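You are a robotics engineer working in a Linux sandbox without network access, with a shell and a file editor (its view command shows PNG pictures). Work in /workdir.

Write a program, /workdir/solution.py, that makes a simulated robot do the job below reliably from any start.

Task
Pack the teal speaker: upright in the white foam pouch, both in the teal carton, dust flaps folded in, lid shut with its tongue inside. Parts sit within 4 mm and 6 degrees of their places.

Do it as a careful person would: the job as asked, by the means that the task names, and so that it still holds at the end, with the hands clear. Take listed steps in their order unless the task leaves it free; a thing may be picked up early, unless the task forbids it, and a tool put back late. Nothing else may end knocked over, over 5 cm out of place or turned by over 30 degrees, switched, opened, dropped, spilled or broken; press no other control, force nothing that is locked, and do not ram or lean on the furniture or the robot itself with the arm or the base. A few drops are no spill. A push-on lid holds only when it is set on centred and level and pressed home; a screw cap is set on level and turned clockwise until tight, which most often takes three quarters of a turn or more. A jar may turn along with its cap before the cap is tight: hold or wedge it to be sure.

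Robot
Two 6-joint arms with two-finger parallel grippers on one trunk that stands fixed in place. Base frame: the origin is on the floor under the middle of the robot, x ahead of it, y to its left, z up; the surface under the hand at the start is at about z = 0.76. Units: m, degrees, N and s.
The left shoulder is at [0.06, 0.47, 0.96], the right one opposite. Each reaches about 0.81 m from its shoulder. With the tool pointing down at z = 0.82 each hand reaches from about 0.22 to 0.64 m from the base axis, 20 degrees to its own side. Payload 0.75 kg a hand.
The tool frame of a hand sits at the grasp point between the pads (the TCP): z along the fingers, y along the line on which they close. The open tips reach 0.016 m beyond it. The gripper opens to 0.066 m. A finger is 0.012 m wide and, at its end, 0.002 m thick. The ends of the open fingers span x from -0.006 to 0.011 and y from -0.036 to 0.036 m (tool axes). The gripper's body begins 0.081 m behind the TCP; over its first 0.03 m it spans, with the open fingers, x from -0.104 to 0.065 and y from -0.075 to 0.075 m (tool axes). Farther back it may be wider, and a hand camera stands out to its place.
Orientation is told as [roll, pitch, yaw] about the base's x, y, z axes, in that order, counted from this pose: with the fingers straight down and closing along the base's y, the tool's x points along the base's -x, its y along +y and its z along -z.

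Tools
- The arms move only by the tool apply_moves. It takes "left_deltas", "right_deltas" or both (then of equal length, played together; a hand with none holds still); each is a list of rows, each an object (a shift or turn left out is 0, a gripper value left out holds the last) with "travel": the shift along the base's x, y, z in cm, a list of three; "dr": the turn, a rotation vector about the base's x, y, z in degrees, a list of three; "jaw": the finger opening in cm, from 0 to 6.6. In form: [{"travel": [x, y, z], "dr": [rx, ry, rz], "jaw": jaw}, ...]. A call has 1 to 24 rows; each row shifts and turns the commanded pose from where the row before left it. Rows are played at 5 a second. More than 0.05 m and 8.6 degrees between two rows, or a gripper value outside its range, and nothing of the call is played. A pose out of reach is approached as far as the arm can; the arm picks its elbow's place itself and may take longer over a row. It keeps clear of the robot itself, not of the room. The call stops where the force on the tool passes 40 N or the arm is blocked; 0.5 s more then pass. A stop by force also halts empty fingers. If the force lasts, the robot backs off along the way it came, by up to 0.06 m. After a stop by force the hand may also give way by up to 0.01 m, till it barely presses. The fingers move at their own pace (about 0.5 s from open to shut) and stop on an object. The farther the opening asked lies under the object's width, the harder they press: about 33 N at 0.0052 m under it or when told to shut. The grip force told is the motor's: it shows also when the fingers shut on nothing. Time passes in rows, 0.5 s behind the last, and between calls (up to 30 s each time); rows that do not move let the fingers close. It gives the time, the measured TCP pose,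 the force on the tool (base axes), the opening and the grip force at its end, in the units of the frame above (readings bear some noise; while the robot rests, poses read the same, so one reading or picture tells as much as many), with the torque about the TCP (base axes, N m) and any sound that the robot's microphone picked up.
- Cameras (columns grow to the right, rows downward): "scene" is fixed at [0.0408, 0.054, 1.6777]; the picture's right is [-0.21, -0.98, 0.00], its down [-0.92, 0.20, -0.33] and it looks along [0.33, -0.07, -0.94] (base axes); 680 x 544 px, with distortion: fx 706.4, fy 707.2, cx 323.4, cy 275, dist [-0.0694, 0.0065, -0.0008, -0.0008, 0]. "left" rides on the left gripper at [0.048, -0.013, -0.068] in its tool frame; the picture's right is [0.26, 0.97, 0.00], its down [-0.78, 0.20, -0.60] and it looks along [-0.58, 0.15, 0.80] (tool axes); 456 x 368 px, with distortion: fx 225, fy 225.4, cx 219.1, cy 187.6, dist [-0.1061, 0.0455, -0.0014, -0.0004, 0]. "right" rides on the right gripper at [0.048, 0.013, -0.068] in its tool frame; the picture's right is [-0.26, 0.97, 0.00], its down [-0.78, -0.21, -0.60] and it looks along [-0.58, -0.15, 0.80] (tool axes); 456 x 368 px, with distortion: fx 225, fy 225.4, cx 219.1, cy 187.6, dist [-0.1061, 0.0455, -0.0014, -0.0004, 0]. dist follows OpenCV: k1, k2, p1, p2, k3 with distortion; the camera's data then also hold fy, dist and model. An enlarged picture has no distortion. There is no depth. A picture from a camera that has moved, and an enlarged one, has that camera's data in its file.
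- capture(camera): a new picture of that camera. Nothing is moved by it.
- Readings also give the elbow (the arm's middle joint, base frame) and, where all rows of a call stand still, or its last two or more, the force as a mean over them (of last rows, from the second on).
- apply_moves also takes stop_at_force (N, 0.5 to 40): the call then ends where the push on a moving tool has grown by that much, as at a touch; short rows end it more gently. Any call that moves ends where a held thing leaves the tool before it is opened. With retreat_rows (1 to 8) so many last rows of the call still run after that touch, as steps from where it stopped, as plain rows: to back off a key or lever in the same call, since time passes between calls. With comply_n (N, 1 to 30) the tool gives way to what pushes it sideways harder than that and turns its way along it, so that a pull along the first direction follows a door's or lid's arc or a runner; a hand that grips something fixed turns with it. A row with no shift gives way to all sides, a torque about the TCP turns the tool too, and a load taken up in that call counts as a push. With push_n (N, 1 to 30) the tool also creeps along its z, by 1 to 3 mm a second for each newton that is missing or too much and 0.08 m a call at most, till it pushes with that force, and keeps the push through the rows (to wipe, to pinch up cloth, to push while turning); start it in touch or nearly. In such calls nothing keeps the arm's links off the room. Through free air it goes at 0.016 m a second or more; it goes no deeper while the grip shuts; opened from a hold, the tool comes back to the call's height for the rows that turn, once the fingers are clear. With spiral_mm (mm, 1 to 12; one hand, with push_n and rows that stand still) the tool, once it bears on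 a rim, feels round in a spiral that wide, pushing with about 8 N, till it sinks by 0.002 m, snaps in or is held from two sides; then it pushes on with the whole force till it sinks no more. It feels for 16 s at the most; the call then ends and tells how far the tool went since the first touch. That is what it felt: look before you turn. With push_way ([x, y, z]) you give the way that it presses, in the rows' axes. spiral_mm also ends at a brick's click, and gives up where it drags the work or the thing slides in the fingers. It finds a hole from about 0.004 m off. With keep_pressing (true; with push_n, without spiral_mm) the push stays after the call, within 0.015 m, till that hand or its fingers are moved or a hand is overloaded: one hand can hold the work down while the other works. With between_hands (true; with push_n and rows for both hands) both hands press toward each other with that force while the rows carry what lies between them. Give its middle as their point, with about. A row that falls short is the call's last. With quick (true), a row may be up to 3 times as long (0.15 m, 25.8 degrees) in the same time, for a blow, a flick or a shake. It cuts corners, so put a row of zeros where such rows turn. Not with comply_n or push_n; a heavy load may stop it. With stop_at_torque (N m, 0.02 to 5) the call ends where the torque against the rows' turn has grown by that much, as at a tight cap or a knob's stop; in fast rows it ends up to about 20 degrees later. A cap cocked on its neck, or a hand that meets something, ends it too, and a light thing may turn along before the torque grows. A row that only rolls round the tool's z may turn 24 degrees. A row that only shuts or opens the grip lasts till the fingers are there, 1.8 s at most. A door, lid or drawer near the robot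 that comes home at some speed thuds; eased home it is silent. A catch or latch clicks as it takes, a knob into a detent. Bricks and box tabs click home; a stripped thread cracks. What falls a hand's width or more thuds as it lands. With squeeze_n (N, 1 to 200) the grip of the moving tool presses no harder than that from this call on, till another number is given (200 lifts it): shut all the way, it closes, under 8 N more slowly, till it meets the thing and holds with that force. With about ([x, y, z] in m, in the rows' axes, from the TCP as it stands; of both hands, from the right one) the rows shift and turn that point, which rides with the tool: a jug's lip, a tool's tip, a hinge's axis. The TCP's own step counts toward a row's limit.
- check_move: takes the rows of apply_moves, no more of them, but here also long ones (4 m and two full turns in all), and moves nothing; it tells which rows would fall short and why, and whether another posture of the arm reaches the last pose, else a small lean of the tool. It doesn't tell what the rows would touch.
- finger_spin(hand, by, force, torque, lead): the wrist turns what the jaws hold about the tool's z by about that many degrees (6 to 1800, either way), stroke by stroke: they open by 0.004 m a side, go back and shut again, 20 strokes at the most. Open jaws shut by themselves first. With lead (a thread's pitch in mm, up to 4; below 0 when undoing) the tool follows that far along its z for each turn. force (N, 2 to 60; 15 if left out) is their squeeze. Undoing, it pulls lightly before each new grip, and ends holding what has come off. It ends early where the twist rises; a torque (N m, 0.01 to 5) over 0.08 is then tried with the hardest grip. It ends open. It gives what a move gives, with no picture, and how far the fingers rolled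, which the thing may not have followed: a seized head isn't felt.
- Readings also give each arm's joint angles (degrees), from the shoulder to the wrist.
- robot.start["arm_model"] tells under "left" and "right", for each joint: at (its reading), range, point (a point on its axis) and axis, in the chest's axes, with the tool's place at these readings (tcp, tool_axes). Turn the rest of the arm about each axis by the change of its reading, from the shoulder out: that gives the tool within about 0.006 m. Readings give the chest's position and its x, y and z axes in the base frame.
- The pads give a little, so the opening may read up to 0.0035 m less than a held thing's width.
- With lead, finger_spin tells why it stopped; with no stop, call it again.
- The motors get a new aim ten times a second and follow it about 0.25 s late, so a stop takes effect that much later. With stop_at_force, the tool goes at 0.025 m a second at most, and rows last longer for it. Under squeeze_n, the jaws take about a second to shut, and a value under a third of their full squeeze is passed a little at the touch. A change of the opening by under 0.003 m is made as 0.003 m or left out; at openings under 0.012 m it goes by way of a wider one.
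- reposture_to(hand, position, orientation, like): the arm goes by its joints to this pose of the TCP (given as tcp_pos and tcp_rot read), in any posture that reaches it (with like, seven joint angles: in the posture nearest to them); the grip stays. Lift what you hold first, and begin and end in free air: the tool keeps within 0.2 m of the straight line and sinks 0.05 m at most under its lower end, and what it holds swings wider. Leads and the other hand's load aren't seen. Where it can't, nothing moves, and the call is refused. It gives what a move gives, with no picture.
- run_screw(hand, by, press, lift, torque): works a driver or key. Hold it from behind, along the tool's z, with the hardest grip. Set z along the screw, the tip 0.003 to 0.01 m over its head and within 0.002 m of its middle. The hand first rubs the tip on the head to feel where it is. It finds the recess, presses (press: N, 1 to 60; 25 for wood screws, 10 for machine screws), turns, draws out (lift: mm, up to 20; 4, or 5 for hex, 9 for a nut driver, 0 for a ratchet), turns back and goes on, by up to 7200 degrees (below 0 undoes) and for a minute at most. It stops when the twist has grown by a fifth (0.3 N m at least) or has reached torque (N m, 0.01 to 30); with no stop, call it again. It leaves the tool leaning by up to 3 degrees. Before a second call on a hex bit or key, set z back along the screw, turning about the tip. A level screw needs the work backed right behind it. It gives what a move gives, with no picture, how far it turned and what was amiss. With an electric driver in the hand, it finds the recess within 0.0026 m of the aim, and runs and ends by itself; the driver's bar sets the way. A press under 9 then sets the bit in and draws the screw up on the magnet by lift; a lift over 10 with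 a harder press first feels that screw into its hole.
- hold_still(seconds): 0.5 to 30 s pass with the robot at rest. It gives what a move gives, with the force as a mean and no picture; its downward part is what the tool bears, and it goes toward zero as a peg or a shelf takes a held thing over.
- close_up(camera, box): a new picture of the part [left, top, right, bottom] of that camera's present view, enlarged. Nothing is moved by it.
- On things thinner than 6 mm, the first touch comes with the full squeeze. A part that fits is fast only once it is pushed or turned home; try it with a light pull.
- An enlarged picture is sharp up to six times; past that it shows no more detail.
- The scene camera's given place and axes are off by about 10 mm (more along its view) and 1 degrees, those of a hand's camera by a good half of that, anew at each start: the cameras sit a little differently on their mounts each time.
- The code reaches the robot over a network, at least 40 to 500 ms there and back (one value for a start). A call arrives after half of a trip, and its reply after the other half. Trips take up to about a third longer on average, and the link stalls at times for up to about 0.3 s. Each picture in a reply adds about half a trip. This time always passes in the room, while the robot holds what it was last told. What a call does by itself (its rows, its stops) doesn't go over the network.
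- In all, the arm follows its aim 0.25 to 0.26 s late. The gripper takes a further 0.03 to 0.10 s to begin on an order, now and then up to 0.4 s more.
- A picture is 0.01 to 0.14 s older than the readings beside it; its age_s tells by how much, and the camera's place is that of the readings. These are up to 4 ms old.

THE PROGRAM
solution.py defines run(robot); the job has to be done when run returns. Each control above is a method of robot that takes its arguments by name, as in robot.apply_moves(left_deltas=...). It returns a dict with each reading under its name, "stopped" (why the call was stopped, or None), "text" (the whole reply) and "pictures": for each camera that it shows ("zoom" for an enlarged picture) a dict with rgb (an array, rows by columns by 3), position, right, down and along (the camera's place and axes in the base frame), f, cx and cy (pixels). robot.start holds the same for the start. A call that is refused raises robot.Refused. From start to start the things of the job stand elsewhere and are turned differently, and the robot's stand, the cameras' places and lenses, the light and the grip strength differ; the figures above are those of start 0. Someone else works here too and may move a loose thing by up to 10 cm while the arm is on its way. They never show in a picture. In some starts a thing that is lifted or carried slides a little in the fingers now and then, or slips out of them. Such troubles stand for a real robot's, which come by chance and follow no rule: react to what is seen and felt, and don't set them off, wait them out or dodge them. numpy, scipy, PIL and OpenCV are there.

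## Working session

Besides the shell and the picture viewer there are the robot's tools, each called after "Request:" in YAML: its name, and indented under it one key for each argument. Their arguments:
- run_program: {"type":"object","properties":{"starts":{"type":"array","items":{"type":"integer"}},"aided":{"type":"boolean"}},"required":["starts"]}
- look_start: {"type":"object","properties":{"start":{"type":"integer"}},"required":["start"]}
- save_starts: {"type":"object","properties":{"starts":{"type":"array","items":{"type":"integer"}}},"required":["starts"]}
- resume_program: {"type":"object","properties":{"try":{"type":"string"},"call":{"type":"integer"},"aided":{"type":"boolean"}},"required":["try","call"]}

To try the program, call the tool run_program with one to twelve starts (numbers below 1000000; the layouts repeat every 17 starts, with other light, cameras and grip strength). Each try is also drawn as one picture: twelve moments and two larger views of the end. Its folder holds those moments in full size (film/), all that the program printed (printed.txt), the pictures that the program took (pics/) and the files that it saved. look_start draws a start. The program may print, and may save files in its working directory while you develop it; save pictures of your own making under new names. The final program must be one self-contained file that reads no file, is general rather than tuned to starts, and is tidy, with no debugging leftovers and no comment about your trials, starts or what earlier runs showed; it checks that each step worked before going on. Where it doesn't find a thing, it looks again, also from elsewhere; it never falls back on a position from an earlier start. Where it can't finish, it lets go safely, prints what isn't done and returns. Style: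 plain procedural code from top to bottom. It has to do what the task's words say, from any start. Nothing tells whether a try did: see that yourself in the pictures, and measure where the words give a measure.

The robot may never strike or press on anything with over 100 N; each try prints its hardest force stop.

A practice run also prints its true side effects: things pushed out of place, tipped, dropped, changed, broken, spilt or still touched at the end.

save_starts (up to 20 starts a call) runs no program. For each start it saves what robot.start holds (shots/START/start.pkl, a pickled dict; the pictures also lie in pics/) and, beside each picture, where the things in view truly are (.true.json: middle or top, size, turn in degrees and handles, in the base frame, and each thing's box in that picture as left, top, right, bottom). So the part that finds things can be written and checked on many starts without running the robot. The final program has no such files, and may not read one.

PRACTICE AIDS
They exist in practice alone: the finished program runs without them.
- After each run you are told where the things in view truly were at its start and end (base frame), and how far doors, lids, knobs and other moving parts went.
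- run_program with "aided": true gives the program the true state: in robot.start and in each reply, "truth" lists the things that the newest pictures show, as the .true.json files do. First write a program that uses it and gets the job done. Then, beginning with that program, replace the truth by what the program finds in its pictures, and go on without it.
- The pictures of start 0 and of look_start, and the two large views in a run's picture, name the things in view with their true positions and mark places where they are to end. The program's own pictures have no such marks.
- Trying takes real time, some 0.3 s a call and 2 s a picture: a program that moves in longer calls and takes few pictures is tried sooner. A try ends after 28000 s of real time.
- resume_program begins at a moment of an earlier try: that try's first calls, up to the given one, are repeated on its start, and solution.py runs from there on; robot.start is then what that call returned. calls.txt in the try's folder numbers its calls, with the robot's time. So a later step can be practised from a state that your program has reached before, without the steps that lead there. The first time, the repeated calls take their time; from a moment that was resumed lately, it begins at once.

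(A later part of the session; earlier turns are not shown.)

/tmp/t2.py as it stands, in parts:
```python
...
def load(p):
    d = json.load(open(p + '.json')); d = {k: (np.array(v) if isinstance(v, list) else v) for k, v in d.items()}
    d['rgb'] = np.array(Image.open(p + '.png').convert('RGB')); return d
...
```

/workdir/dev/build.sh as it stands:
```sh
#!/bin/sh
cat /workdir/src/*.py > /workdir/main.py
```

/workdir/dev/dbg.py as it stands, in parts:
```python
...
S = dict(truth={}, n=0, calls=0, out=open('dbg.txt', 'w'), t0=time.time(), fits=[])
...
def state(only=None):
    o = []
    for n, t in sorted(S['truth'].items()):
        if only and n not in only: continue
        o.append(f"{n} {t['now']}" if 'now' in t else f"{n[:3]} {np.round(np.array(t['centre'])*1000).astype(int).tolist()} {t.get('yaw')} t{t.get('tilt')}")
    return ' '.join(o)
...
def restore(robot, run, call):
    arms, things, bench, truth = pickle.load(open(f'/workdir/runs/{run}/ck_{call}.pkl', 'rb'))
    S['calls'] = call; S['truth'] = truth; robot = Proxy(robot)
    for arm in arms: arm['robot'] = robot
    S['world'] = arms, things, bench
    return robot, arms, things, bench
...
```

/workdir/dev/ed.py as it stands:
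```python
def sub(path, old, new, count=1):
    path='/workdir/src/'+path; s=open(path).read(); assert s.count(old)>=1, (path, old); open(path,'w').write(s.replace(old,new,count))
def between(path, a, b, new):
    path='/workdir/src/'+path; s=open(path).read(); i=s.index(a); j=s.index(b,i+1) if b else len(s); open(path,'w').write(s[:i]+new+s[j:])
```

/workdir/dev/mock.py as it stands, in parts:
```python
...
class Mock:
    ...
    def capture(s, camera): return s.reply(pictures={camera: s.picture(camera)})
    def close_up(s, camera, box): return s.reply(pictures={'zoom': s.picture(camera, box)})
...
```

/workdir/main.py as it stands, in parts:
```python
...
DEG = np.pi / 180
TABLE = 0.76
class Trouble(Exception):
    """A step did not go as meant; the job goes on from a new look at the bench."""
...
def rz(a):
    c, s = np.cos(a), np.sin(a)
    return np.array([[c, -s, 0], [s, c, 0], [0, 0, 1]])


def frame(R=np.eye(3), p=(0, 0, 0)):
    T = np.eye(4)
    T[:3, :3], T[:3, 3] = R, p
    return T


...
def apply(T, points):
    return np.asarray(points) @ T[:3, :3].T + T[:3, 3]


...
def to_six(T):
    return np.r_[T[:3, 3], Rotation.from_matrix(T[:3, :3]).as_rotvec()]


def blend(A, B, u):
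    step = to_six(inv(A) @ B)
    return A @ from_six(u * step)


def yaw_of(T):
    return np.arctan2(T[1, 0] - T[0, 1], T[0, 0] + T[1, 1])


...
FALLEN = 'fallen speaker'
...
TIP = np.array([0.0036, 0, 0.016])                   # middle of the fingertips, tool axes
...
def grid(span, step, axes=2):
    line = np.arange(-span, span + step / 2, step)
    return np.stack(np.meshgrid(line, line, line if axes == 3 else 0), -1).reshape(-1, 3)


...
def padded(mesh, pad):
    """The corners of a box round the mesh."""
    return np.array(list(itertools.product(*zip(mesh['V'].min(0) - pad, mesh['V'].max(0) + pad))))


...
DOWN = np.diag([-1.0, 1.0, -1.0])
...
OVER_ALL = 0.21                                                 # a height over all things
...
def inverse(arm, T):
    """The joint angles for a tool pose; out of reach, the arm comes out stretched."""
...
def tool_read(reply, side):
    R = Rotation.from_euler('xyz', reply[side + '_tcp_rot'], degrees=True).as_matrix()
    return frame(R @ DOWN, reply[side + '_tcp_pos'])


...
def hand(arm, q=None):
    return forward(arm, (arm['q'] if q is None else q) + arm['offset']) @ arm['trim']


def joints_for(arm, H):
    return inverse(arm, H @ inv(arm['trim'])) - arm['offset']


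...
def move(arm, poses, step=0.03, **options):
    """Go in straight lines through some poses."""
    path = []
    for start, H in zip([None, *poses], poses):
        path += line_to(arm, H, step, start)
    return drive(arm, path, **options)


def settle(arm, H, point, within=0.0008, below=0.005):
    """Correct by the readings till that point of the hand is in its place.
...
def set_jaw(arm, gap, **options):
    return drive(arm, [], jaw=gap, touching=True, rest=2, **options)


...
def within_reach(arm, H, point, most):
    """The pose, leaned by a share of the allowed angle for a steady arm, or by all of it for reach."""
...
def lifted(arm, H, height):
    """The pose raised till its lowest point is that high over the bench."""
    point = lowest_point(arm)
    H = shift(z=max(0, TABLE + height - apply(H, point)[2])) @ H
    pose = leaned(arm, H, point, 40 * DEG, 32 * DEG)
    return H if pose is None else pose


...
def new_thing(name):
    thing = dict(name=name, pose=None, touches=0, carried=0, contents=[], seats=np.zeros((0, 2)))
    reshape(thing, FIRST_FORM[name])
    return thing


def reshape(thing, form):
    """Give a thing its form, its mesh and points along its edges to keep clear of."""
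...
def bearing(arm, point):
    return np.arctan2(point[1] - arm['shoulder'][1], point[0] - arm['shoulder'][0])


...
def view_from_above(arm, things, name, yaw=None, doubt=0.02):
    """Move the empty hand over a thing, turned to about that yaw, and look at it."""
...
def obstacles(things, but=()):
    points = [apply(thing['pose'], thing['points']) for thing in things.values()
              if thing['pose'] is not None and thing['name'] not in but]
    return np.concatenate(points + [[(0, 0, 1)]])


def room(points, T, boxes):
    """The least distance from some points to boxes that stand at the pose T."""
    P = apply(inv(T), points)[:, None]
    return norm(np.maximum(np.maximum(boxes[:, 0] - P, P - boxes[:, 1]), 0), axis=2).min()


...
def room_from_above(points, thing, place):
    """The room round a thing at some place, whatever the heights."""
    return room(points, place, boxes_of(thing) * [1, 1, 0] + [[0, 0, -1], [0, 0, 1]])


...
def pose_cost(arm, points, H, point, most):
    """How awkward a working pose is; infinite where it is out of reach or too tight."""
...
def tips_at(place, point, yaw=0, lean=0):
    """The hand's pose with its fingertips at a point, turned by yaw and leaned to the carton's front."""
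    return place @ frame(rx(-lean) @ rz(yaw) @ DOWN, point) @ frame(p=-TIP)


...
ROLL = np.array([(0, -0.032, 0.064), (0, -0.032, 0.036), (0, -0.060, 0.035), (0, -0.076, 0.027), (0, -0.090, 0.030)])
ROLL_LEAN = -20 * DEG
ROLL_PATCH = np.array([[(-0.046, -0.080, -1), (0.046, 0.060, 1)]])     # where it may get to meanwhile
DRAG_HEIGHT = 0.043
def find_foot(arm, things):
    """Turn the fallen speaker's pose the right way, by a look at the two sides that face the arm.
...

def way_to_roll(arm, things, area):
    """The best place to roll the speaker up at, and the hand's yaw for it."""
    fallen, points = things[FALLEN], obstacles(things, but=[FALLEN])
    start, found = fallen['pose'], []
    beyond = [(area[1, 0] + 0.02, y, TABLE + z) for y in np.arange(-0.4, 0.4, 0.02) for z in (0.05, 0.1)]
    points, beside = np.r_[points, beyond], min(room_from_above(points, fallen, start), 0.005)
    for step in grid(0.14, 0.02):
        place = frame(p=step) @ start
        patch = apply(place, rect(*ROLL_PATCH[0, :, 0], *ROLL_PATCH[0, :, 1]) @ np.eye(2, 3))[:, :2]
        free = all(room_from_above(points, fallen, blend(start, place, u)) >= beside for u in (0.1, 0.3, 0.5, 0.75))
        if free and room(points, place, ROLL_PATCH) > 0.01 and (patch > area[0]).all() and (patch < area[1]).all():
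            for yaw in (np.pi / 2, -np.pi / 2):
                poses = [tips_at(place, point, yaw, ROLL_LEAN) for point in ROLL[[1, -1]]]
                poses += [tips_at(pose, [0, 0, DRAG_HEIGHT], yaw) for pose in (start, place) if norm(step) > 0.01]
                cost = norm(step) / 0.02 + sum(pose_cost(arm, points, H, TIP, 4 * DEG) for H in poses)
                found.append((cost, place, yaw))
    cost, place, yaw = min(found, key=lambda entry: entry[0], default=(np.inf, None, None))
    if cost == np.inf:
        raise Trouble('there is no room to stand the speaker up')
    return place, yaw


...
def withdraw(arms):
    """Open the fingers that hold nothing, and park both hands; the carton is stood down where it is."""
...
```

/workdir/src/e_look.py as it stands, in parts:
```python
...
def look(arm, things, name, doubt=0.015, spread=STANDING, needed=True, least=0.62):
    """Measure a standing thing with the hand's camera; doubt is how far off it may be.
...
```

```bash
cd /workdir; cat > /tmp/e.py <<'E'
import sys; sys.path.insert(0, 'dev')
from ed import *
between('i_stand.py', 'def way_to_roll', None, '''def best_stroke(arm, points, strokes):
    """The cheapest of some rows of poses for the hand, as (cost, poses)."""
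    costs = [sum(pose_cost(arm, points, H, TIP, 4 * DEG) for H in poses[1:]) for poses in strokes]
    return min(costs), strokes[np.argmin(costs)]


def next_stroke(arm, things, area):
    """The hand's poses to roll the speaker up, or else to drag it to a better place; returns them and that place."""
    fallen, points = things[FALLEN], obstacles(things, but=[FALLEN])
    beyond = [(area[1, 0] + 0.02, y, TABLE + z) for y in np.arange(-0.4, 0.4, 0.02) for z in (0.05, 0.1)]
    start, points, best = fallen['pose'], np.r_[points, beyond], (np.inf, None, None)
    beside = min(room_from_above(points, fallen, start), 0.005)
    changes = [(norm(step) / 0.03 + abs(swing) / 30, frame(p=step) @ start @ frame(rz(swing * DEG)))
               for step in grid(0.18, 0.02) for swing in range(-150, 181, 30)]
    for effort, place in sorted(changes, key=lambda entry: entry[0]):
        patch, stays = apply(place, padded(dict(V=ROLL_PATCH[0]), 0))[:, :2], effort < 0.1
        if effort > best[0] or (patch < area[0]).any() or (patch > area[1]).any():
            continue
        way = [blend(start, place, u) for u in np.linspace(0, 1, 7)]
        if room(points, place, ROLL_PATCH) < 0.01 or min(room_from_above(points, fallen, T) for T in way) < beside:
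            continue
        cost, roll = best_stroke(arm, points, [[tips_at(place, point, yaw, ROLL_LEAN) for point in ROLL]
                                               for yaw in (np.pi / 2, -np.pi / 2)])
        if stays:
            best = (cost - 3, roll, None)
        elif effort + cost < best[0]:
            stops = [(start, ROLL[0, 2])] + [(T, DRAG_HEIGHT) for T in way[::2]]
            more, drag = best_stroke(arm, points, [[tips_at(T, [0, 0, z], yaw * DEG) for T, z in stops]
                                                   for yaw in range(0, 360, 45)])
            best = min(best, (effort + cost + more / 2, drag, place), key=lambda entry: entry[0])
    if best[0] == np.inf:
        raise Trouble('there is no room to stand the speaker up')
    return best[1:]


def stroke(arm, poses):
    """Come to the first of some poses from above, pass through the rest and rise."""
    poses = [within_reach(arm, H, TIP, 6 * DEG) for H in poses]
    move(arm, [lifted(arm, poses[0], OVER_ALL), poses[0]])
    settle(arm, poses[0], TIP, below=0.003)
    move(arm, poses[1:], step=0.005, touching=True)
    move(arm, [lifted(arm, hand(arm), OVER_ALL)], step=0.015)


def stand_up(arm, things, area):
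    """Roll the fallen speaker onto its foot; where that needs more room or reach, drag and turn it first."""
    fallen = things[FALLEN]
    for _ in range(4):
        view_from_above(arm, things, FALLEN, bearing(arm, fallen['pose'][:3, 3]), doubt=0.03)
        find_foot(arm, things)
        poses, place = next_stroke(arm, things, area)
        view_from_above(arm, things, FALLEN, yaw_of(poses[0] @ frame(DOWN)))
        set_jaw(arm, 0.05 if place is None else 0.062)
        stroke(arm, [fallen['pose'] @ inv(planned) @ H for H in poses])
        if place is None:
            return
        fallen['pose'] = place
    raise Trouble('the fallen speaker does not slide along')


''')
sub('i_stand.py', "        poses, place = next_stroke(arm, things, area)\n", "        planned, (poses, place) = fallen['pose'], next_stroke(arm, things, area)\n")
E
python /tmp/e.py; sh dev/build.sh
sed -i "s/^wrap('way_to_roll'.*/wrap('next_stroke', lambda *a: time.time(), lambda x, r, arm, things, area: log('ROLL' if r[1] is None else ('DRAG TO', six(r[1])[[0, 1, 5]].round()), 'hand yaw', round(yaw_of(r[0][0] @ frame(DOWN))\/DEG), round(time.time() - x, 1), now()))/" dev/dbg.py
cat > /tmp/t3.py <<'E'
import sys, json, time; sys.path.insert(0, '/workdir')
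import main as m
from main import *
import pickle
np.set_printoptions(precision=2, suppress=True, linewidth=200)
arms, things, bench, truth = pickle.load(open('/workdir/runs/066_start73/ck_31.pkl', 'rb')); arm = arms[1]
area = bench['area']; things['speaker']['pose'] = None
fallen = things[FALLEN] = new_thing(FALLEN)
for yaw0 in range(1, 360, 30):
    fallen['pose'] = frame(rz(yaw0 * DEG), [0.294, -0.044, TABLE]); t = time.time()
    try: poses, place = next_stroke(arm, things, area)
    except Trouble as e: print(yaw0, e); continue
    print(yaw0, None if place is None else (place[:2, 3], round(yaw_of(place) / DEG)), [round(joints_for(arm, H)[5] / DEG) for H in poses], round(time.time() - t, 1))
E
python /tmp/t3.py
```

```text
1 (array([ 0.33, -0.06]), 1) [-76, -76, -77, -79, -81] 0.5
31 (array([ 0.33, -0.06]), 1) [74, 74, 82, 91, 99] 0.7
61 (array([ 0.33, -0.08]), 1) [-91, -91, -73, -55, -37] 1.0
91 (array([ 0.33, -0.1 ]), 1) [-76, -76, -48, -21, 6] 1.2
121 (array([ 0.35, -0.14]), -149) [119, 119, 85, 51, 16] 1.5
151 (array([ 0.35, -0.14]), -149) [89, 89, 65, 41, 16] 0.9
181 (array([ 0.35, -0.14]), -149) [104, 104, 90, 76, 61] 0.8
211 (array([ 0.35, -0.14]), -149) [-61, -61, -65, -69, -74] 0.5
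241 (array([ 0.37, -0.06]), -119) [89, 89, 86, 83, 80] 0.7
271 (array([ 0.35, -0.08]), -89) [-76, -76, -78, -81, -84] 1.1
301 (array([ 0.37, -0.06]), -59) [74, 74, 71, 68, 65] 0.5
331 (array([ 0.35, -0.06]), -29) [89, 89, 87, 84, 82] 0.4
```

```bash
cd /workdir; sed -i 's/for swing in range(-150, 181, 30)/for swing in range(-120, 121, 30)/' src/i_stand.py; sh dev/build.sh
```

```text
(no output)
```

Request:
resume_program:
  try: "066_start73"
  call: 32
  aided: true

```text
start 73: the program ran to its end; ended at 687 s after 228 calls; force stops 0; side effects: none; picture: runs/074_start73/film.png
truly, at the start (base frame, m): teal carton middle [0.398, 0.143, 0.819], turned 32.0 degrees; white foam pouch middle [0.481, -0.149, 0.805], turned -92.0 degrees; teal speaker middle [0.348, -0.042, 0.808], turned 95.0 degrees; right teal dust flap middle [0.342, 0.106, 0.889], turned to 132.0 degrees (shut 0.0, open 90.0); tongue of the teal carton middle [0.44, 0.076, 0.926], turned to 100.0 degrees (shut 90.0, open 0.0); teal carton lid middle [0.429, 0.092, 0.899], turned to 140.1 degrees (shut 0.0, open 90.0); left teal dust flap middle [0.456, 0.177, 0.889], turned to 132.0 degrees (shut 0.0, open 90.0); volume knob middle [0.604, 0.083, 0.85], turned to 60.0 degrees (shut 0.0, open 120.0); power key middle [0.607, 0.056, 0.846], slid to -0.0 (shut 0.0, open 0.002); portable speaker middle [0.605, 0.058, 0.802], turned -86.0 degrees; left dust flap middle [0.673, 0.156, 0.894], turned to 90.0 degrees (shut 0.0, open 90.0); carrying strap middle [0.608, 0.014, 0.809], turned to -0.0 degrees (shut 0.0, open 180.0); check scale tare button middle [0.324, -0.435, 0.779], slid to -0.0 (shut 0.0, open 0.002); volume knob middle [0.613, -0.037, 0.85],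 turned to 60.0 degrees (shut 0.0, open 120.0); right dust flap middle [0.671, 0.268, 0.894], turned to 90.0 degrees (shut 0.0, open 90.0); tuck flap middle [0.703, 0.212, 0.952], turned to 12.0 degrees (shut 90.0, open 0.0)
truly, at the end (base frame, m): teal carton middle [0.398, 0.143, 0.819], turned 32.0 degrees; white foam pouch middle [0.481, -0.149, 0.805], turned -92.0 degrees; teal speaker middle [0.311, -0.075, 0.786], turned 47.0 degrees; tongue of the teal carton middle [0.44, 0.076, 0.926], turned to 100.0 degrees (shut 90.0, open 0.0); teal carton lid middle [0.429, 0.092, 0.899], turned to 140.1 degrees (shut 0.0, open 90.0); right teal dust flap middle [0.342, 0.106, 0.889], turned to 132.0 degrees (shut 0.0, open 90.0); power key middle [0.612, -0.064, 0.846], slid to -0.0 (shut 0.0, open 0.002); volume knob middle [0.613, -0.037, 0.85], turned to 60.0 degrees (shut 0.0, open 120.0); volume knob middle [0.615, -0.157, 0.85], turned to 60.0 degrees (shut 0.0, open 120.0); left teal dust flap middle [0.456, 0.177, 0.889], turned to 132.0 degrees (shut 0.0, open 90.0); carrying strap middle [0.605, -0.106, 0.809], turned to -0.0 degrees (shut 0.0, open 180.0); power key middle [0.617, -0.184, 0.846], slid to -0.0 (shut 0.0, open 0.002); portable speaker middle [0.61, -0.062, 0.802], turned -96.0 degrees; power key middle [0.607, 0.056, 0.846], slid to -0.0 (shut 0.0, open 0.002); carrying strap middle [0.608, 0.014, 0.809], turned to -0.0 degrees (shut 0.0, open 180.0); portable speaker middle [0.615, -0.182, 0.802], turned -87.0 degrees
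truly, parts that move: right teal dust flap turns from 0 (shut) to 90 (open) degrees: 132 at the start, 132 to 132 on the way, 132 at the end; tongue of the teal carton turns from 90 (shut) to 0 (open) degrees: 100 at the start, 100 to 100 on the way, 100 at the end; teal carton lid turns from 0 (shut) to 90 (open) degrees: 140.1 at the start, 140.1 to 140.1 on the way, 140.1 at the end; left teal dust flap turns from 0 (shut) to 90 (open) degrees: 132 at the start, 132 to 132 on the way, 132 at the end; volume knob turns from 0 (shut) to 120 (open) degrees: 60 at the start, 60 to 60 on the way, 60 at the end; power key slides from 0 (shut) to 2 (open) mm: -0 at the start, -0 to -0 on the way, -0 at the end; left dust flap turns from 0 (shut) to 90 (open) degrees: 90 at the start, 90 to 90 on the way, 90 at the end; carrying strap turns from 0 (shut) to 180 (open) degrees: -0 at the start, -0 to -0 on the way, -0 at the end
The speaker has fallen over.
trouble the fallen speaker does not slide along pou [481, -149, 805] -92.0 t0 spe [300, -50, 786] 63.0 t90
The speaker has fallen over.
trouble the fallen speaker is not where it was seen before pou [481, -149, 805] -92.0 t0 spe [304, -43, 786] 56.0 t90
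The speaker has fallen over.
trouble the fallen speaker is not where it was seen before pou [481, -149, 805] -92.0 t0 spe [311, -75, 786] 47.0 t90
```

```bash
cd /workdir; grep -E "FOOT|ROLL|DRAG|STROKE|FAIL|settle|jaw" runs/074_start73/dbg.txt | cut -c1-220; grep -n "" runs/074_start73/moves.txt | awk '$4==1' | head; ls runs/074_start73/film
```

```text
[35]   jaw 0.014 {} 0.0141 0.0 pou [481, -149, 805] -92.0 t0 spe [292, -42, 786] 61.0 t90
[37]   jaw 0.066 {'squeeze_n': 200} 0.0659 0.1 pou [481, -149, 805] -92.0 t0 spe [292, -42, 786] 61.0 t90
[60] FOOT [293. -45.  61.] [0.98 0.99] fit 44 spe [292, -42, 786] 61.0 t90
[60] ('DRAG TO', array([333., -85.,   1.])) hand yaw 151 1.2 t=162.6 real=190
[63]   jaw 0.062 {} 0.0621 0.1 pou [481, -149, 805] -92.0 t0 spe [292, -42, 786] 61.0 t90
[66]   settle [-2.3 -5.5  3.2] [-0.1 -1.1 -1.4] [-0.2 -0.3 -1.3] turn [-0.2  0.1  0.3] elbow 82
[70] STROKE car [398, 143, 819] 32.0 t0 pou [481, -149, 805] -92.0 t0 spe [294, -42, 786] 60.0 t90
[77] FOOT [295. -46.  61.] [1.   0.97] fit 49 spe [294, -42, 786] 60.0 t90
[77] ('DRAG TO', array([335., -86.,   1.])) hand yaw 151 1.1 t=204.0 real=286
[80]   jaw 0.062 {} 0.0621 0.1 pou [481, -149, 805] -92.0 t0 spe [294, -42, 786] 60.0 t90
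[83]   settle [-1.4 -5.5  3.7] [-1.1 -0.4 -0.8] [ 0.3 -0.1 -0.8] turn [-0.1  0.4  0.2] elbow 82
[87] STROKE car [398, 143, 819] 32.0 t0 pou [481, -149, 805] -92.0 t0 spe [296, -45, 786] 61.0 t90
[94] FOOT [298. -48.  61.] [1.   0.94] fit 54 spe [296, -45, 786] 61.0 t90
[94] ('DRAG TO', array([338., -88.,   1.])) hand yaw 151 0.8 t=243.0 real=412
[98]   jaw 0.062 {} 0.0621 0.2 pou [481, -149, 805] -92.0 t0 spe [296, -45, 786] 61.0 t90
[105]   settle [-1.8 -6.1  4.4] [ 1.1 -1.9 -0.4] [ 0.7 -0.4 -0.4] [ 0.8 -0.3 -0.3] [ 0.8 -0.3 -0.2] [ 0.8 -0.2 -0.2] [-0.4 -0.2 -0. ] turn [ 0.  -0.1  0.2] elbow 83
[109] STROKE car [398, 143, 819] 32.0 t0 pou [481, -149, 805] -92.0 t0 spe [297, -47, 786] 61.0 t90
[116] FOOT [299. -49.  62.] [1.   0.93] fit 59 spe [297, -47, 786] 61.0 t90
[116] ('DRAG TO', array([339., -89.,   2.])) hand yaw 152 1.0 t=295.1 real=571
[120]   jaw 0.062 {} 0.0621 0.1 pou [481, -149, 805] -92.0 t0 spe [297, -47, 786] 61.0 t90
[122]   settle [-2.9 -8.3  4. ] [ 0.2 -0.1 -2.4] turn [-0.4  0.1  0.3] elbow 83
[126] STROKE car [398, 143, 819] 32.0 t0 pou [481, -149, 805] -92.0 t0 spe [300, -50, 786] 63.0 t90
[126] FAIL take_stock the fallen speaker does not slide along fit 60 1.0
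[152] FOOT [301. -53.  63.] [0.94 1.  ] fit 107 spe [300, -50, 786] 63.0 t90
[152] ('DRAG TO', array([341., -93.,   3.])) hand yaw 153 1.3 t=410.5 real=854
[155]   jaw 0.062 {} 0.0621 0.1 pou [481, -149, 805] -92.0 t0 spe [300, -50, 786] 63.0 t90
[158]   settle [-2.  -7.4  4. ] [ 0.5 -1.5 -2.5] [ 0.2 -0.  -2.1] turn [0.3 0.  0.2] elbow 84
[162] STROKE car [398, 143, 819] 32.0 t0 pou [481, -149, 805] -92.0 t0 spe [301, -52, 786] 64.0 t90
[169] FOOT [303. -54.  64.] [1.   0.93] fit 112 spe [301, -52, 786] 64.0 t90
[169] ('DRAG TO', array([323., -54.,   4.])) hand yaw -161 0.9 t=451.6 real=954
[174]   jaw 0.062 {} 0.0621 0.0 pou [481, -149, 805] -92.0 t0 spe [301, -52, 786] 64.0 t90
[177]   settle [-1.4 -4.1  4. ] [-0.9 -1.  -0.9] [ 0.3 -0.  -0.4] turn [0.1 0.2 0.1] elbow 85
[181] STROKE car [398, 143, 819] 32.0 t0 pou [481, -149, 805] -92.0 t0 spe [304, -43, 786] 56.0 t90
[184] FAIL look the fallen speaker is not where it was seen before fit 115 0.15
[184] FAIL take_stock the fallen speaker is not where it was seen before fit 115 0.15
[210] FOOT [304. -47.  56.] [0.99 0.99] fit 160 spe [304, -43, 786] 56.0 t90
[210] ('DRAG TO', array([324., -87.,  -4.])) hand yaw 146 0.9 t=569.3 real=1224
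[213]   jaw 0.062 {} 0.0621 0.0 pou [481, -149, 805] -92.0 t0 spe [304, -43, 786] 56.0 t90
[218]   settle [-4.2 -4.1  2.5] [-2.  -0.7 -1.1] [ 0.3  1.4 -1.1] [-0.5 -0.9 -1. ] [ 0.5 -0.4 -0.9] turn [ 0.   0.7 -0.2] elbow 81
[222] STROKE car [398, 143, 819] 32.0 t0 pou [481, -149, 805] -92.0 t0 spe [303, -46, 786] 55.0 t90
[229] FOOT [304. -50.  55.] [0.99 0.95] fit 165 spe [303, -46, 786] 55.0 t90
[229] ('DRAG TO', array([ 344., -110.,   -5.])) hand yaw 145 1.5 t=612.5 real=1327
[232]   jaw 0.062 {} 0.0621 0.1 pou [481, -149, 805] -92.0 t0 spe [303, -46, 786] 55.0 t90
[235]   settle [-1.2 -4.2  4.8] [-1.2 -2.8 -0.7] [ 0.4  0.6 -0.6] turn [0.5 0.  0.3] elbow 83
[239] STROKE car [398, 143, 819] 32.0 t0 pou [481, -149, 805] -92.0 t0 spe [310, -64, 786] 58.0 t90
[246] FOOT [312. -67.  59.] [0.99 0.93] fit 170 spe [310, -64, 786] 58.0 t90
[246] ('DRAG TO', array([332., -87.,  -1.])) hand yaw 59 0.6 t=651.1 real=1427
[249]   jaw 0.062 {} 0.0621 0.0 pou [481, -149, 805] -92.0 t0 spe [310, -64, 786] 58.0 t90
[253]   settle [-2.8 -3.3  4.1] [-1.8  0.7 -0.8] [ 1.3  1.6 -0.7] [ 0.1  0.2 -0.7] turn [ 0.3  0.1 -0. ] elbow 85
[257] STROKE car [398, 143, 819] 32.0 t0 pou [481, -149, 805] -92.0 t0 spe [311, -75, 786] 47.0 t90
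[260] FAIL look the fallen speaker is not where it was seen before fit 173 0.13
[260] FAIL take_stock the fallen speaker is not where it was seen before fit 173 0.13
19:69 r 57 1 0 0 61.572 34.485 82.447 0.225 62.667 -90.029 -0.419 -1.335 1.912 1.665 -3.285 -1.108 61.169 33.167 84.34 1.939 59.239 -91.518 54.792 34.523 86.678 0.199 58.076 -37.12 54.072 32.407 89.011 1.765 54.67 -37.969 54.513 33.844 85.909 1.447 59.444 -38.02 55.101 34.579 86.573 0.208 58.129 -39.482
28:86 r 58 1 0 0 61.543 34.585 82.159 -0.115 62.756 -89.706 -0.442 -1.458 2.498 1.68 -3.862 -0.965 61.098 33.11 84.687 1.514 58.747 -90.55 54.676 34.665 86.413 0.199 58.198 -36.945 53.935 32.427 89.331 1.779 54.217 -37.649 54.504 34.032 85.615 1.66 59.314 -38.138 54.985 34.721 86.309 0.207 58.251 -39.307
41:108 r 58 1 0 0 60.917 34.045 82.948 0.465 62.416 -91.394 -0.489 -1.246 2.279 2.123 -3.795 -1.409 60.412 32.824 85.205 2.697 58.713 -93.167 54.195 34.428 86.832 0.204 58.018 -38.172 53.406 32.403 89.531 2.227 54.103 -39.321 54.07 33.687 86.271 1.765 58.957 -39.434 54.505 34.481 86.735 0.212 58.068 -40.533
49:125 r 57 1 0 0 60.754 34.479 82.651 0.231 62.676 -91.652 -0.409 -1.269 2.111 1.697 -3.512 -1.114 60.353 33.766 84.499 2.073 59.171 -93.197 53.988 34.369 86.933 0.206 57.978 -38.718 53.279 32.319 89.464 1.803 54.346 -39.572 53.555 33.768 86.071 1.58 59.602 -39.845 54.298 34.419 86.839 0.214 58.026 -41.078
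69:161 r 57 1 0 0 60.249 33.663 84.095 0.293 61.357 -93.788 -0.194 -1.214 2.175 1.7 -3.713 -0.785 60.049 32.458 86.297 2.142 57.488 -94.978 53.463 34.141 87.378 0.225 57.774 -40.773 52.969 32.148 89.974 1.825 53.941 -41.298 53.241 33.649 86.339 1.83 59.139 -42.094 53.775 34.187 87.294 0.232 57.818 -43.131
78:180 r 61 1 0 0 59.973 33.1 84.744 0.141 61.528 -139.895 -0.278 -0.372 0.706 1.848 -1.6 -0.627 59.701 32.724 85.509 1.913 59.727 -140.837 58.032 37.395 81.316 0.316 60.691 -82.017 57.454 37.803 81.602 2.164 59.211 -82.384 58.516 37.832 78.516 0.758 63.455 -82.121 58.114 37.297 81.5 0.317 60.614 -84.435
101:221 r 58 1 0 0 60.521 35.117 81.214 -0.485 63.092 -86.664 -0.285 -1.818 2.674 1.578 -3.785 -0.693 60.225 33.284 83.925 1.219 59.125 -87.608 55.513 33.505 88.559 0.195 57.223 -31.83 54.928 30.907 91.653 1.673 53.318 -32.262 55.372 32.613 88.233 1.622 57.898 -32.683 55.738 33.647 88.296 0.203 57.348 -34.275
110:238 r 55 1 0 0 60.246 34.351 82.527 0.24 62.002 -85.562 -0.225 -1.557 2.823 1.506 -4.257 -0.614 60.007 32.782 85.39 1.886 57.657 -86.618 51.96 32.362 90.661 0.204 56.266 -34.125 51.435 30.025 93.904 1.61 51.889 -34.48 52.194 31.393 90.39 1.792 56.704 -34.678 52.378 32.52 90.371 0.212 56.403 -36.569
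120:256 r 61 1 0 0 58.148 33.087 84.831 -0.21 61.477 -1.351 0.378 -1.545 2.913 -1.095 -4.164 0.941 58.507 31.503 87.807 -1.156 57.378 -0.19 54.37 33.775 88.038 -0.085 57.563 54.826 54.448 31.45 91.372 -1.28 53.279 56.027 54.096 31.445 89.92 0.735 55.247 53.655 54.522 33.822 87.952 -0.08 57.597 52.475
00_78s.png
01_112s.png
02_133s.png
03_163s.png
04_199s.png
05_255s.png
06_302s.png
07_360s.png
08_417s.png
09_502s.png
10_584s.png
11_687s.png
```

```bash
cd /workdir; for r in 067 068 069 070 071; do echo == $r; cut -c1-200 runs/${r}_start73/printed.txt | head -40; done
```

```text
== 067
[306.49 -53.65 760.81   0.     0.    42.55] 0.7251184834123223
1 [np.float64(0.5), np.float64(0.6), np.float64(3.2), inf] [ 52.  33.  88.  12.  57. -88.]
-1 [np.float64(0.6), np.float64(0.6), np.float64(0.5), np.float64(3.3)] [51. 33. 88. 12. 57. 92.]
above spe [307, -50, 786] 42.0 t90 None
touch spe [307, -49, 786] 42.0 t90 None
arc 15 spe [309, -57, 786] 47.0 t90 None
arc 30 spe [313, -67, 786] 55.0 t90 None
arc 45 spe [315, -69, 786] 55.0 t90 None
arc 60 spe [315, -69, 787] 55.0 t88 None
arc 75 spe [320, -72, 794] 55.0 t78 None
away spe [349, -97, 808] 42.0 t0 None
spe [349, -97, 808] 42.0 t0
== 068
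=== trial 0 [292.86 -44.87 760.6    0.     0.    60.87] 0.83
above spe [292, -42, 786] 61.0 t90 [-1.6, -2.0, -0.4] [-0.4 -0.3  2.1]
press spe [293, -40, 786] 61.0 t90 [-0.7, -2.2, 20.7] [ 1.5 -0.2 14. ]
 drag spe [301, -37, 789] 61.0 t86 [-8.3, -5.0, 20.0] [ 7.5 14.6 18.2]
 drag spe [317, -42, 789] 62.0 t85 [-7.2, -2.1, 20.0] [11.5 17.2 22.1]
 drag spe [331, -46, 790] 62.0 t85 [-11.4, -4.0, 24.0] [14.9 22.3 25.9]
 drag spe [354, -55, 789] 62.0 t86 [-9.4, -3.2, 24.3] [17.8 19.  29.6]
away spe [375, -82, 786] 61.0 t90 [0.7, 0.2, -4.2] 
=== trial 1 [375.53 -84.77 760.25   0.     0.    61.77] 0.83
slid spe [391, -58, 786] 61.0 t90 [-6.8, -10.1, 10.8] [-0.2 -2.5 10.2]
 slide miss [-1.39 -2.35  0.35  0.    0.   -0.26]
above spe [391, -58, 786] 61.0 t90 [-1.4, -2.1, -0.5] [ 0.5  0.2 -1.3]
press spe [391, -58, 786] 61.0 t90 [0.8, -0.1, 14.6] [0.7 0.1 9.9]
 drag spe [404, -57, 786] 62.0 t90 [-9.9, -4.8, 13.4] [ 7.8  9.4 14.7]
 drag spe [418, -61, 786] 62.0 t90 [-10.0, -4.1, 17.9] [11.6 15.6 19.4]
 drag spe [439, -67, 786] 62.0 t90 [-11.9, -4.8, 20.0] [15.9 14.6 24. ]
 drag spe [458, -76, 786] 62.0 t90 [-10.2, -2.1, 20.9] [17.3 13.8 28.8]
away spe [474, -95, 786] 62.0 t90 [0.6, -0.1, -4.2] 
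=== trial 2 [473.78 -96.9  760.15   0.     0.    62.55] 0.81
above spe [474, -95, 786] 62.0 t90 [-9.5, -10.1, 1.0] [-0.5 -0.4  1.8]
press spe [475, -93, 786] 62.0 t90 [-2.6, -2.3, 16.0] [ 2.1 -2.  14.7]
 drag spe [487, -91, 786] 63.0 t90 [-11.8, -6.4, 14.2] [10.  10.5 18.6]
 drag spe [501, -94, 786] 64.0 t90 [-11.3, -2.8, 14.5] [15.8 16.2 22.5]
 drag spe [522, -104, 786] 65.0 t90 [-13.9, -5.4, 20.1] [16.8 14.8 27.4]
 drag spe [540, -113, 786] 68.0 t90 [4.6, 8.9, 13.6] [18.5 13.8 32.3]
away spe [546, -125, 786] 70.0 t90 [-0.6, -1.1, 0.4] 
=== trial 3 [ 546.11 -126.69  760.1     0.      0.     70.64] 0.78
slid spe [537, -132, 786] 65.0 t90 [13.0, 7.9, 3.9] [ 3.4 -3.8 11.6]
 slide miss [ 6.11  8.95 -0.07  0.    0.   24.65]
above spe [528, -136, 786] 65.0 t90 [-5.9, -4.4, 14.6] [-20.8  14.6  -7.7]
press spe [534, -132, 786] 65.0 t90 [4.6, 1.5, 31.5] [-14.3  10.5  18.8]
Traceback (most recent call last):
  File "/workdir/dev/exp.py", line 34, in run
    m.follow(arm, [blend(way[0] if H is way[1] else last, H, u) for u in np.linspace(0.2, 1, 5)]); last = H; st(' drag', H)
    ~~~~~~~~^^^^^^^^^^^^^^^^^^^^^^^^^^^^^^^^^^^^^^^^^^^^^^^^^^^^^^^^^^^^^^^^^^^^^^^^^^^^^^^^^^^^^
  File "/workdir/dev/dbg.py", line 55, in g
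== 069
spe [292, -42, 786] 61.0 t90
=== trial 0 (-0.038, 0.014, 0, 1) [293. -45. 761.   0.   0.  61.] 0.79
press spe [293, -41, 786] 61.0 t90 [-6.7, -9.3, 20.1] [ 3.7 -0.6 13.7]
 drag spe [303, -40, 786] 61.0 t89 [-7.4, -3.4, 15.0] [ 8.2 13.2 13.9]
 drag spe [312, -43, 804] 59.0 t62 [0.4, -2.7, 14.9] [11.3 -1.9 17.7]
 drag spe [299, -36, 786] 61.0 t90 [-6.2, -6.6, 1.9] [-0.2 -0.2 -0.9]
 drag spe [299, -36, 786] 61.0 t90 [-4.9, -5.2, 2.8] [1.9 0.7 0.6]
away spe [299, -36, 786] 61.0 t90 [-0.7, 0.6, -5.2] 
=== trial 1 (-0.04, 0.014, 5, -1) [301. -39. 760.   0.   0.  61.] 0.82
press spe [301, -33, 786] 61.0 t90 [-6.9, -8.2, 18.2] [ 3.2 -0.3 14.6]
 drag spe [318, -41, 805] 61.0 t60 [-2.5, -5.7, 9.1] [ 3.9 -6.  10.6]
 drag spe [287, -27, 786] 61.0 t90 [-7.6, -7.1, 0.0] [-1.5 -0.7  1.3]
 drag spe [287, -27, 786] 61.0 t90 [-6.4, -7.3, 1.3] [-1.4  1.8  0.3]
 drag spe [287, -27, 786] 61.0 t90 [-6.0, -5.8, 3.2] [-1.1  1.   0.6]
away spe [287, -27, 786] 61.0 t90 [-1.8, 0.1, -4.2] 
=== trial 2 (-0.036, 0.014, 5, 1) [287. -29. 760.   0.   0.  61.] 0.83
 slide miss [ 4.7  6.8 -0.1  0.   0.   2.8]
press spe [301, -33, 786] 63.0 t90 [-3.6, -4.5, 19.3] [ 0.5 -0.3 14.4]
 drag spe [323, -40, 805] 64.0 t61 [-3.6, -4.0, 13.1] [ 4.4  0.8 14.3]
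 drag spe [289, -26, 786] 63.0 t90 [-6.6, -7.9, 2.0] [-3.3 -2.1 -1.7]
 drag spe [289, -26, 786] 63.0 t90 [-6.1, -6.9, 2.0] [-2.3 -1.  -0.8]
 drag spe [289, -26, 786] 63.0 t90 [-0.5, 0.9, 1.9] [ 1.  -1.2  3. ]
away spe [289, -26, 786] 63.0 t90 [0.3, 2.0, -3.6] 
=== trial 3 (-0.038, 0.009, 0, -1) [291. -29. 760.   0.   0.  64.] 0.81
 slide miss [4.4 7.5 0.4 0.  0.  0.6]
press spe [300, -34, 786] 64.0 t90 [0.4, -0.9, 14.5] [ 1.  -0.4  9. ]
 drag spe [315, -37, 786] 64.0 t90 [-6.2, -5.3, 9.4] [5.3 6.7 9.3]
 drag spe [327, -40, 786] 65.0 t90 [-9.4, -4.5, 13.2] [ 8.6 10.2 13.3]
 drag spe [336, -39, 786] 65.0 t90 [-9.3, -6.6, 24.7] [13.7 12.6 26.7]
 drag spe [343, -36, 786] 65.0 t90 [-12.7, -8.8, 29.8] [18.7 11.8 35.1]
away spe [372, -59, 786] 65.0 t90 [-0.7, -0.1, -4.5] 
=== trial 4 (-0.042, 0.012, 0, 1) [372. -62. 760.   0.   0.  66.] 0.79
 slide miss [ 1.2 -7.7 -0.2  0.   0.  -1.1]
press spe [311, -44, 786] 64.0 t90 [-2.8, -4.2, 15.4] [-0.7 -0.7 12.1]
 drag spe [325, -47, 800] 65.0 t69 [-2.9, -4.5, 8.7] [ 2.5 -2.9 10.3]
 drag spe [335, -54, 810] 63.0 t45 [-5.1, -7.1, 2.4] [-0.8 -0.3  2.4]
 drag spe [307, -40, 786] 63.0 t90 [-6.3, -6.8, 1.3] [-3.   0.6 -0.2]
 drag spe [307, -40, 786] 63.0 t90 [-7.7, -7.5, 1.3] [-3.1  0.3 -0.5]
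away spe [307, -40, 786] 63.0 t90 [-0.6, -0.2, -3.4] 
spe [307, -40, 786] 63.0 t90
== 070
spe [292, -42, 786] 61.0 t90
=== trial 0 [293. -45. 761.   0.   0.  61.] 0.81
press th 0 yaw 61.0 foot -43 tip [  4. -40.  52.] on face [ 8. 52.] F [-10.   1.  18.] pitch 0.1
 drag th 6 yaw 61.0 foot -43 tip [  5. -46.  52.] on face [ 8. 51.] F [-11.   4.  16.] pitch 0.5
 drag th 48 yaw 58.0 foot -30 tip [  4. -68.  40.] on face [ 8. 51.] F [-1. -1.  4.] pitch -0.2
 drag th -15 yaw 62.0 foot -18 tip [  2. -64.  31.] on face [-48.  20.] F [-6.  1.  2.] pitch 0.2
 drag th 0 yaw 104.0 foot -233 tip [ -1. -66.  23.] on face [172.  23.] F [-3.  1.  3.] pitch 0.3
 drag th 0 yaw 104.0 foot -233 tip [  1. -68.  17.] on face [170.  17.] F [-2.  1.  2.] pitch 0.2
 drag th 0 yaw 104.0 foot -233 tip [ -1. -71.  13.] on face [167.  13.] F [-9.  1.  2.] pitch 0.3
away th 0 yaw 104.0 foot -233 tip [   3. -119.  121.] on face [119. 121.] F [-1. -0. -4.] pitch 
Traceback (most recent call last):
  File "/workdir/dev/exp.py", line 33, in run
    m.view_from_above(arm, things, FALLEN, doubt=0.03); P = fallen['pose']; print('=== trial', trial, six(P).round(), round(S['q'], 2))
    ~~~~~~~~~~~~~~~~~^^^^^^^^^^^^^^^^^^^^^^^^^^^^^^^^^
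  File "/workdir/main.py", line 900, in view_from_above
    return look(arm, things, name, doubt, FREE if whole else STANDING)
  File "/workdir/dev/dbg.py", line 55, in g
    try: r = f(*a, **k)
             ~^^^^^^^^^
  File "/workdir/main.py", line 863, in look
    raise Trouble('the %s is not where it was seen before' % name)
main.Trouble: the fallen speaker is not where it was seen before
== 071
spe [292, -42, 786] 61.0 t90
=== trial 0 [293. -45. 761.   0.   0.  61.] 0.82
 slide miss [2.3 6.9 0.4 0.  0.  0.6]
press th 0 yaw 61.0 foot -43 tip [ -0. -29.  53.] on face [18. 53.] F [-6. -1. 21.] pitch 0.9
 drag th 0 yaw 61.0 foot -45 tip [  5. -32.  53.] on face [19. 53.] F [-10.   6.  18.] pitch 0.9
 drag th 2 yaw 62.0 foot -51 tip [  7. -39.  54.] on face [19. 53.] F [-8.  6. 18.] pitch 1.0
 drag th 34 yaw 62.0 foot -50 tip [  7. -69.  51.] on face [17. 50.] F [-4. -2. 15.] pitch 0.2
 drag th 90 yaw 60.0 foot -10 tip [ -2. -70.  25.] on face [25. 55.] F [-12.   5.   2.] pitch 0.3
 drag th 90 yaw 60.0 foot -10 tip [ -3. -77.  22.] on face [22. 62.] F [-11.   5.   1.] pitch 0.3
away th 90 yaw 60.0 foot -10 tip [   2. -117.  116.] on face [116. 102.] F [-0.  0. -4.] pitch 
toppled th 90 yaw 62.0 foot 53 tip [  8.  -4. 129.] on face [129.  52.] F [-1. -1. -5.] pitch 
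spe [314, -14, 808] 62.0 t0
```

```bash
cd /workdir; cat > /tmp/t4.py <<'E'
import sys; sys.path.insert(0, '/workdir')
from main import *
import pickle
np.set_printoptions(precision=1, suppress=True, linewidth=200)
arms, things, bench, truth = pickle.load(open('/workdir/runs/066_start73/ck_31.pkl', 'rb')); arm = arms[1]
for l in open('/workdir/runs/074_start73/moves.txt'):
    v = l.split()
    if v[3] == '1':
        x = np.array(v[6:], float).reshape(-1, 6) * DEG
        print(v[0], [apply(hand(arm, q), TIP) * 1000 - [0, 0, 760] for q in x[[0, 3, 5]]], to_six(inv(hand(arm, x[3])) @ hand(arm, x[5]))[3:] / DEG)
E
python /tmp/t4.py; cat runs/074_start73/calls.txt | sed -n 60,75p
```

```text
69 [array([293.4, -45. ,  62.5]), array([333.7, -84.6,  42.9]), array([333.3, -82.3,  52. ])] [-0.8 -0.7 -0. ]
86 [array([295.2, -44.6,  63. ]), array([335. , -84.5,  42.9]), array([333.9, -80.4,  51.7])] [-0.8 -1.  -0.3]
108 [array([297.1, -48.2,  63.9]), array([337.5, -87.9,  43. ]), array([335.5, -83.9,  51.6])] [-0.8 -1.1 -0.4]
125 [array([298.9, -49.4,  61.6]), array([338.7, -89.2,  43. ]), array([338.6, -87.8,  51.9])] [-1.  -0.6 -0. ]
161 [array([301.5, -53. ,  61.8]), array([341.4, -92.9,  42.9]), array([340.4, -88.6,  51.6])] [-0.9 -1.  -0.3]
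180 [array([302.6, -54.6,  63.5]), array([322.4, -54.5,  42.9]), array([320.6, -46.6,  52.1])] [-0.5 -0.3 -0.4]
221 [array([305.3, -46.8,  63. ]), array([325. , -86.4,  42.9]), array([323.3, -82.8,  51.6])] [-0.8 -1.1  0. ]
238 [array([304.2, -48.7,  63.3]), array([ 344. , -109.1,   42.9]), array([ 340.3, -102.7,   51.9])] [-0.7 -1.4  0.1]
256 [array([311.2, -67.2,  63.2]), array([331.2, -87.4,  43. ]), array([332.5, -85.1,  53.8])] [-2.7 -1.  -0.5]
60 162.9 s close_up
61 168.8 s apply_moves
62 169.1 s close_up
63 170.7 s apply_moves
64 173.6 s apply_moves
65 174.8 s apply_moves
66 176.0 s apply_moves
67 181.7 s apply_moves
68 187.4 s apply_moves
69 190.1 s apply_moves
70 193.5 s apply_moves
71 195.9 s apply_moves
72 196.3 s close_up
73 196.9 s close_up
74 199.4 s apply_moves
75 199.7 s close_up
```

```bash
cd /workdir
cp src/i_stand.py dev/i_stand_roll.py; cp dev/exp.py dev/exp_loop.py
cat > dev/exp.py <<'E'
import sys; sys.path.insert(0, '/workdir/dev')
import dbg
from dbg import *
from exp_loop import topple
m = dbg.m
RUN, CK, CALL = '066_start73', 31, 32
def run(robot):
    start = robot.start
    robot, arms, things, bench = dbg.restore(robot, RUN, CK)
    S['calls'] = CALL
    left, arm = arms
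    tool = tool_read(start, 'right'); arm.update(q=inverse(arm, tool), aim=tool, held=None, gap=0.0)
    m.withdraw(arms)
    things['speaker']['pose'] = None
    fallen = things[FALLEN] = new_thing(FALLEN); fallen['pose'] = frame(rz(61 * DEG), [0.294, -0.044, TABLE])
    m.view_from_above(arm, things, FALLEN, 151 * DEG, doubt=0.02)
    P = fallen['pose']
    at = lambda y, z, lean=12: tips_at(P, [-0.0121, y, z], np.pi / 2, lean * DEG)
    def st(tag):
        r = robot.close_up(camera='right', box=[0, 0, 455, 367])
        print(tag, state(['speaker']), (apply(inv(P) @ hand(arm), TIP) * 1000).round(1), 'gap', arm['gap'], flush=True)
    m.move(arm, [at(0.052, 0.09)], jaw=0.04); m.look(arm, things, FALLEN, 0.006, needed=False); P = fallen['pose']
    m.move(arm, [at(0.052, 0.06)]); m.settle(arm, at(0.052, 0.06), TIP)
    m.move(arm, [at(0.051, 0.024)], step=0.012); m.settle(arm, at(0.0478, 0.023), TIP, below=0.002); st('at knob')
    m.set_jaw(arm, 0, squeeze_n=10); st('shut')
    for y, z in ((0.044, 0.04), (0.036, 0.06), (0.025, 0.08), (0.01, 0.095), (0.0, 0.11)):
        m.move(arm, [at(y, z, 12 * y / 0.048)], step=0.006, touching=True); st('up')
    m.move(arm, [at(-0.01, 0.087, 0)], step=0.006, touching=True); st('down')
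    m.set_jaw(arm, 0.04); st('open')
    m.move(arm, [at(-0.01, 0.2, 0)]); st('away')
    robot.capture(camera='scene'); print(state(['speaker']))
E
```

```text
(no output)
```

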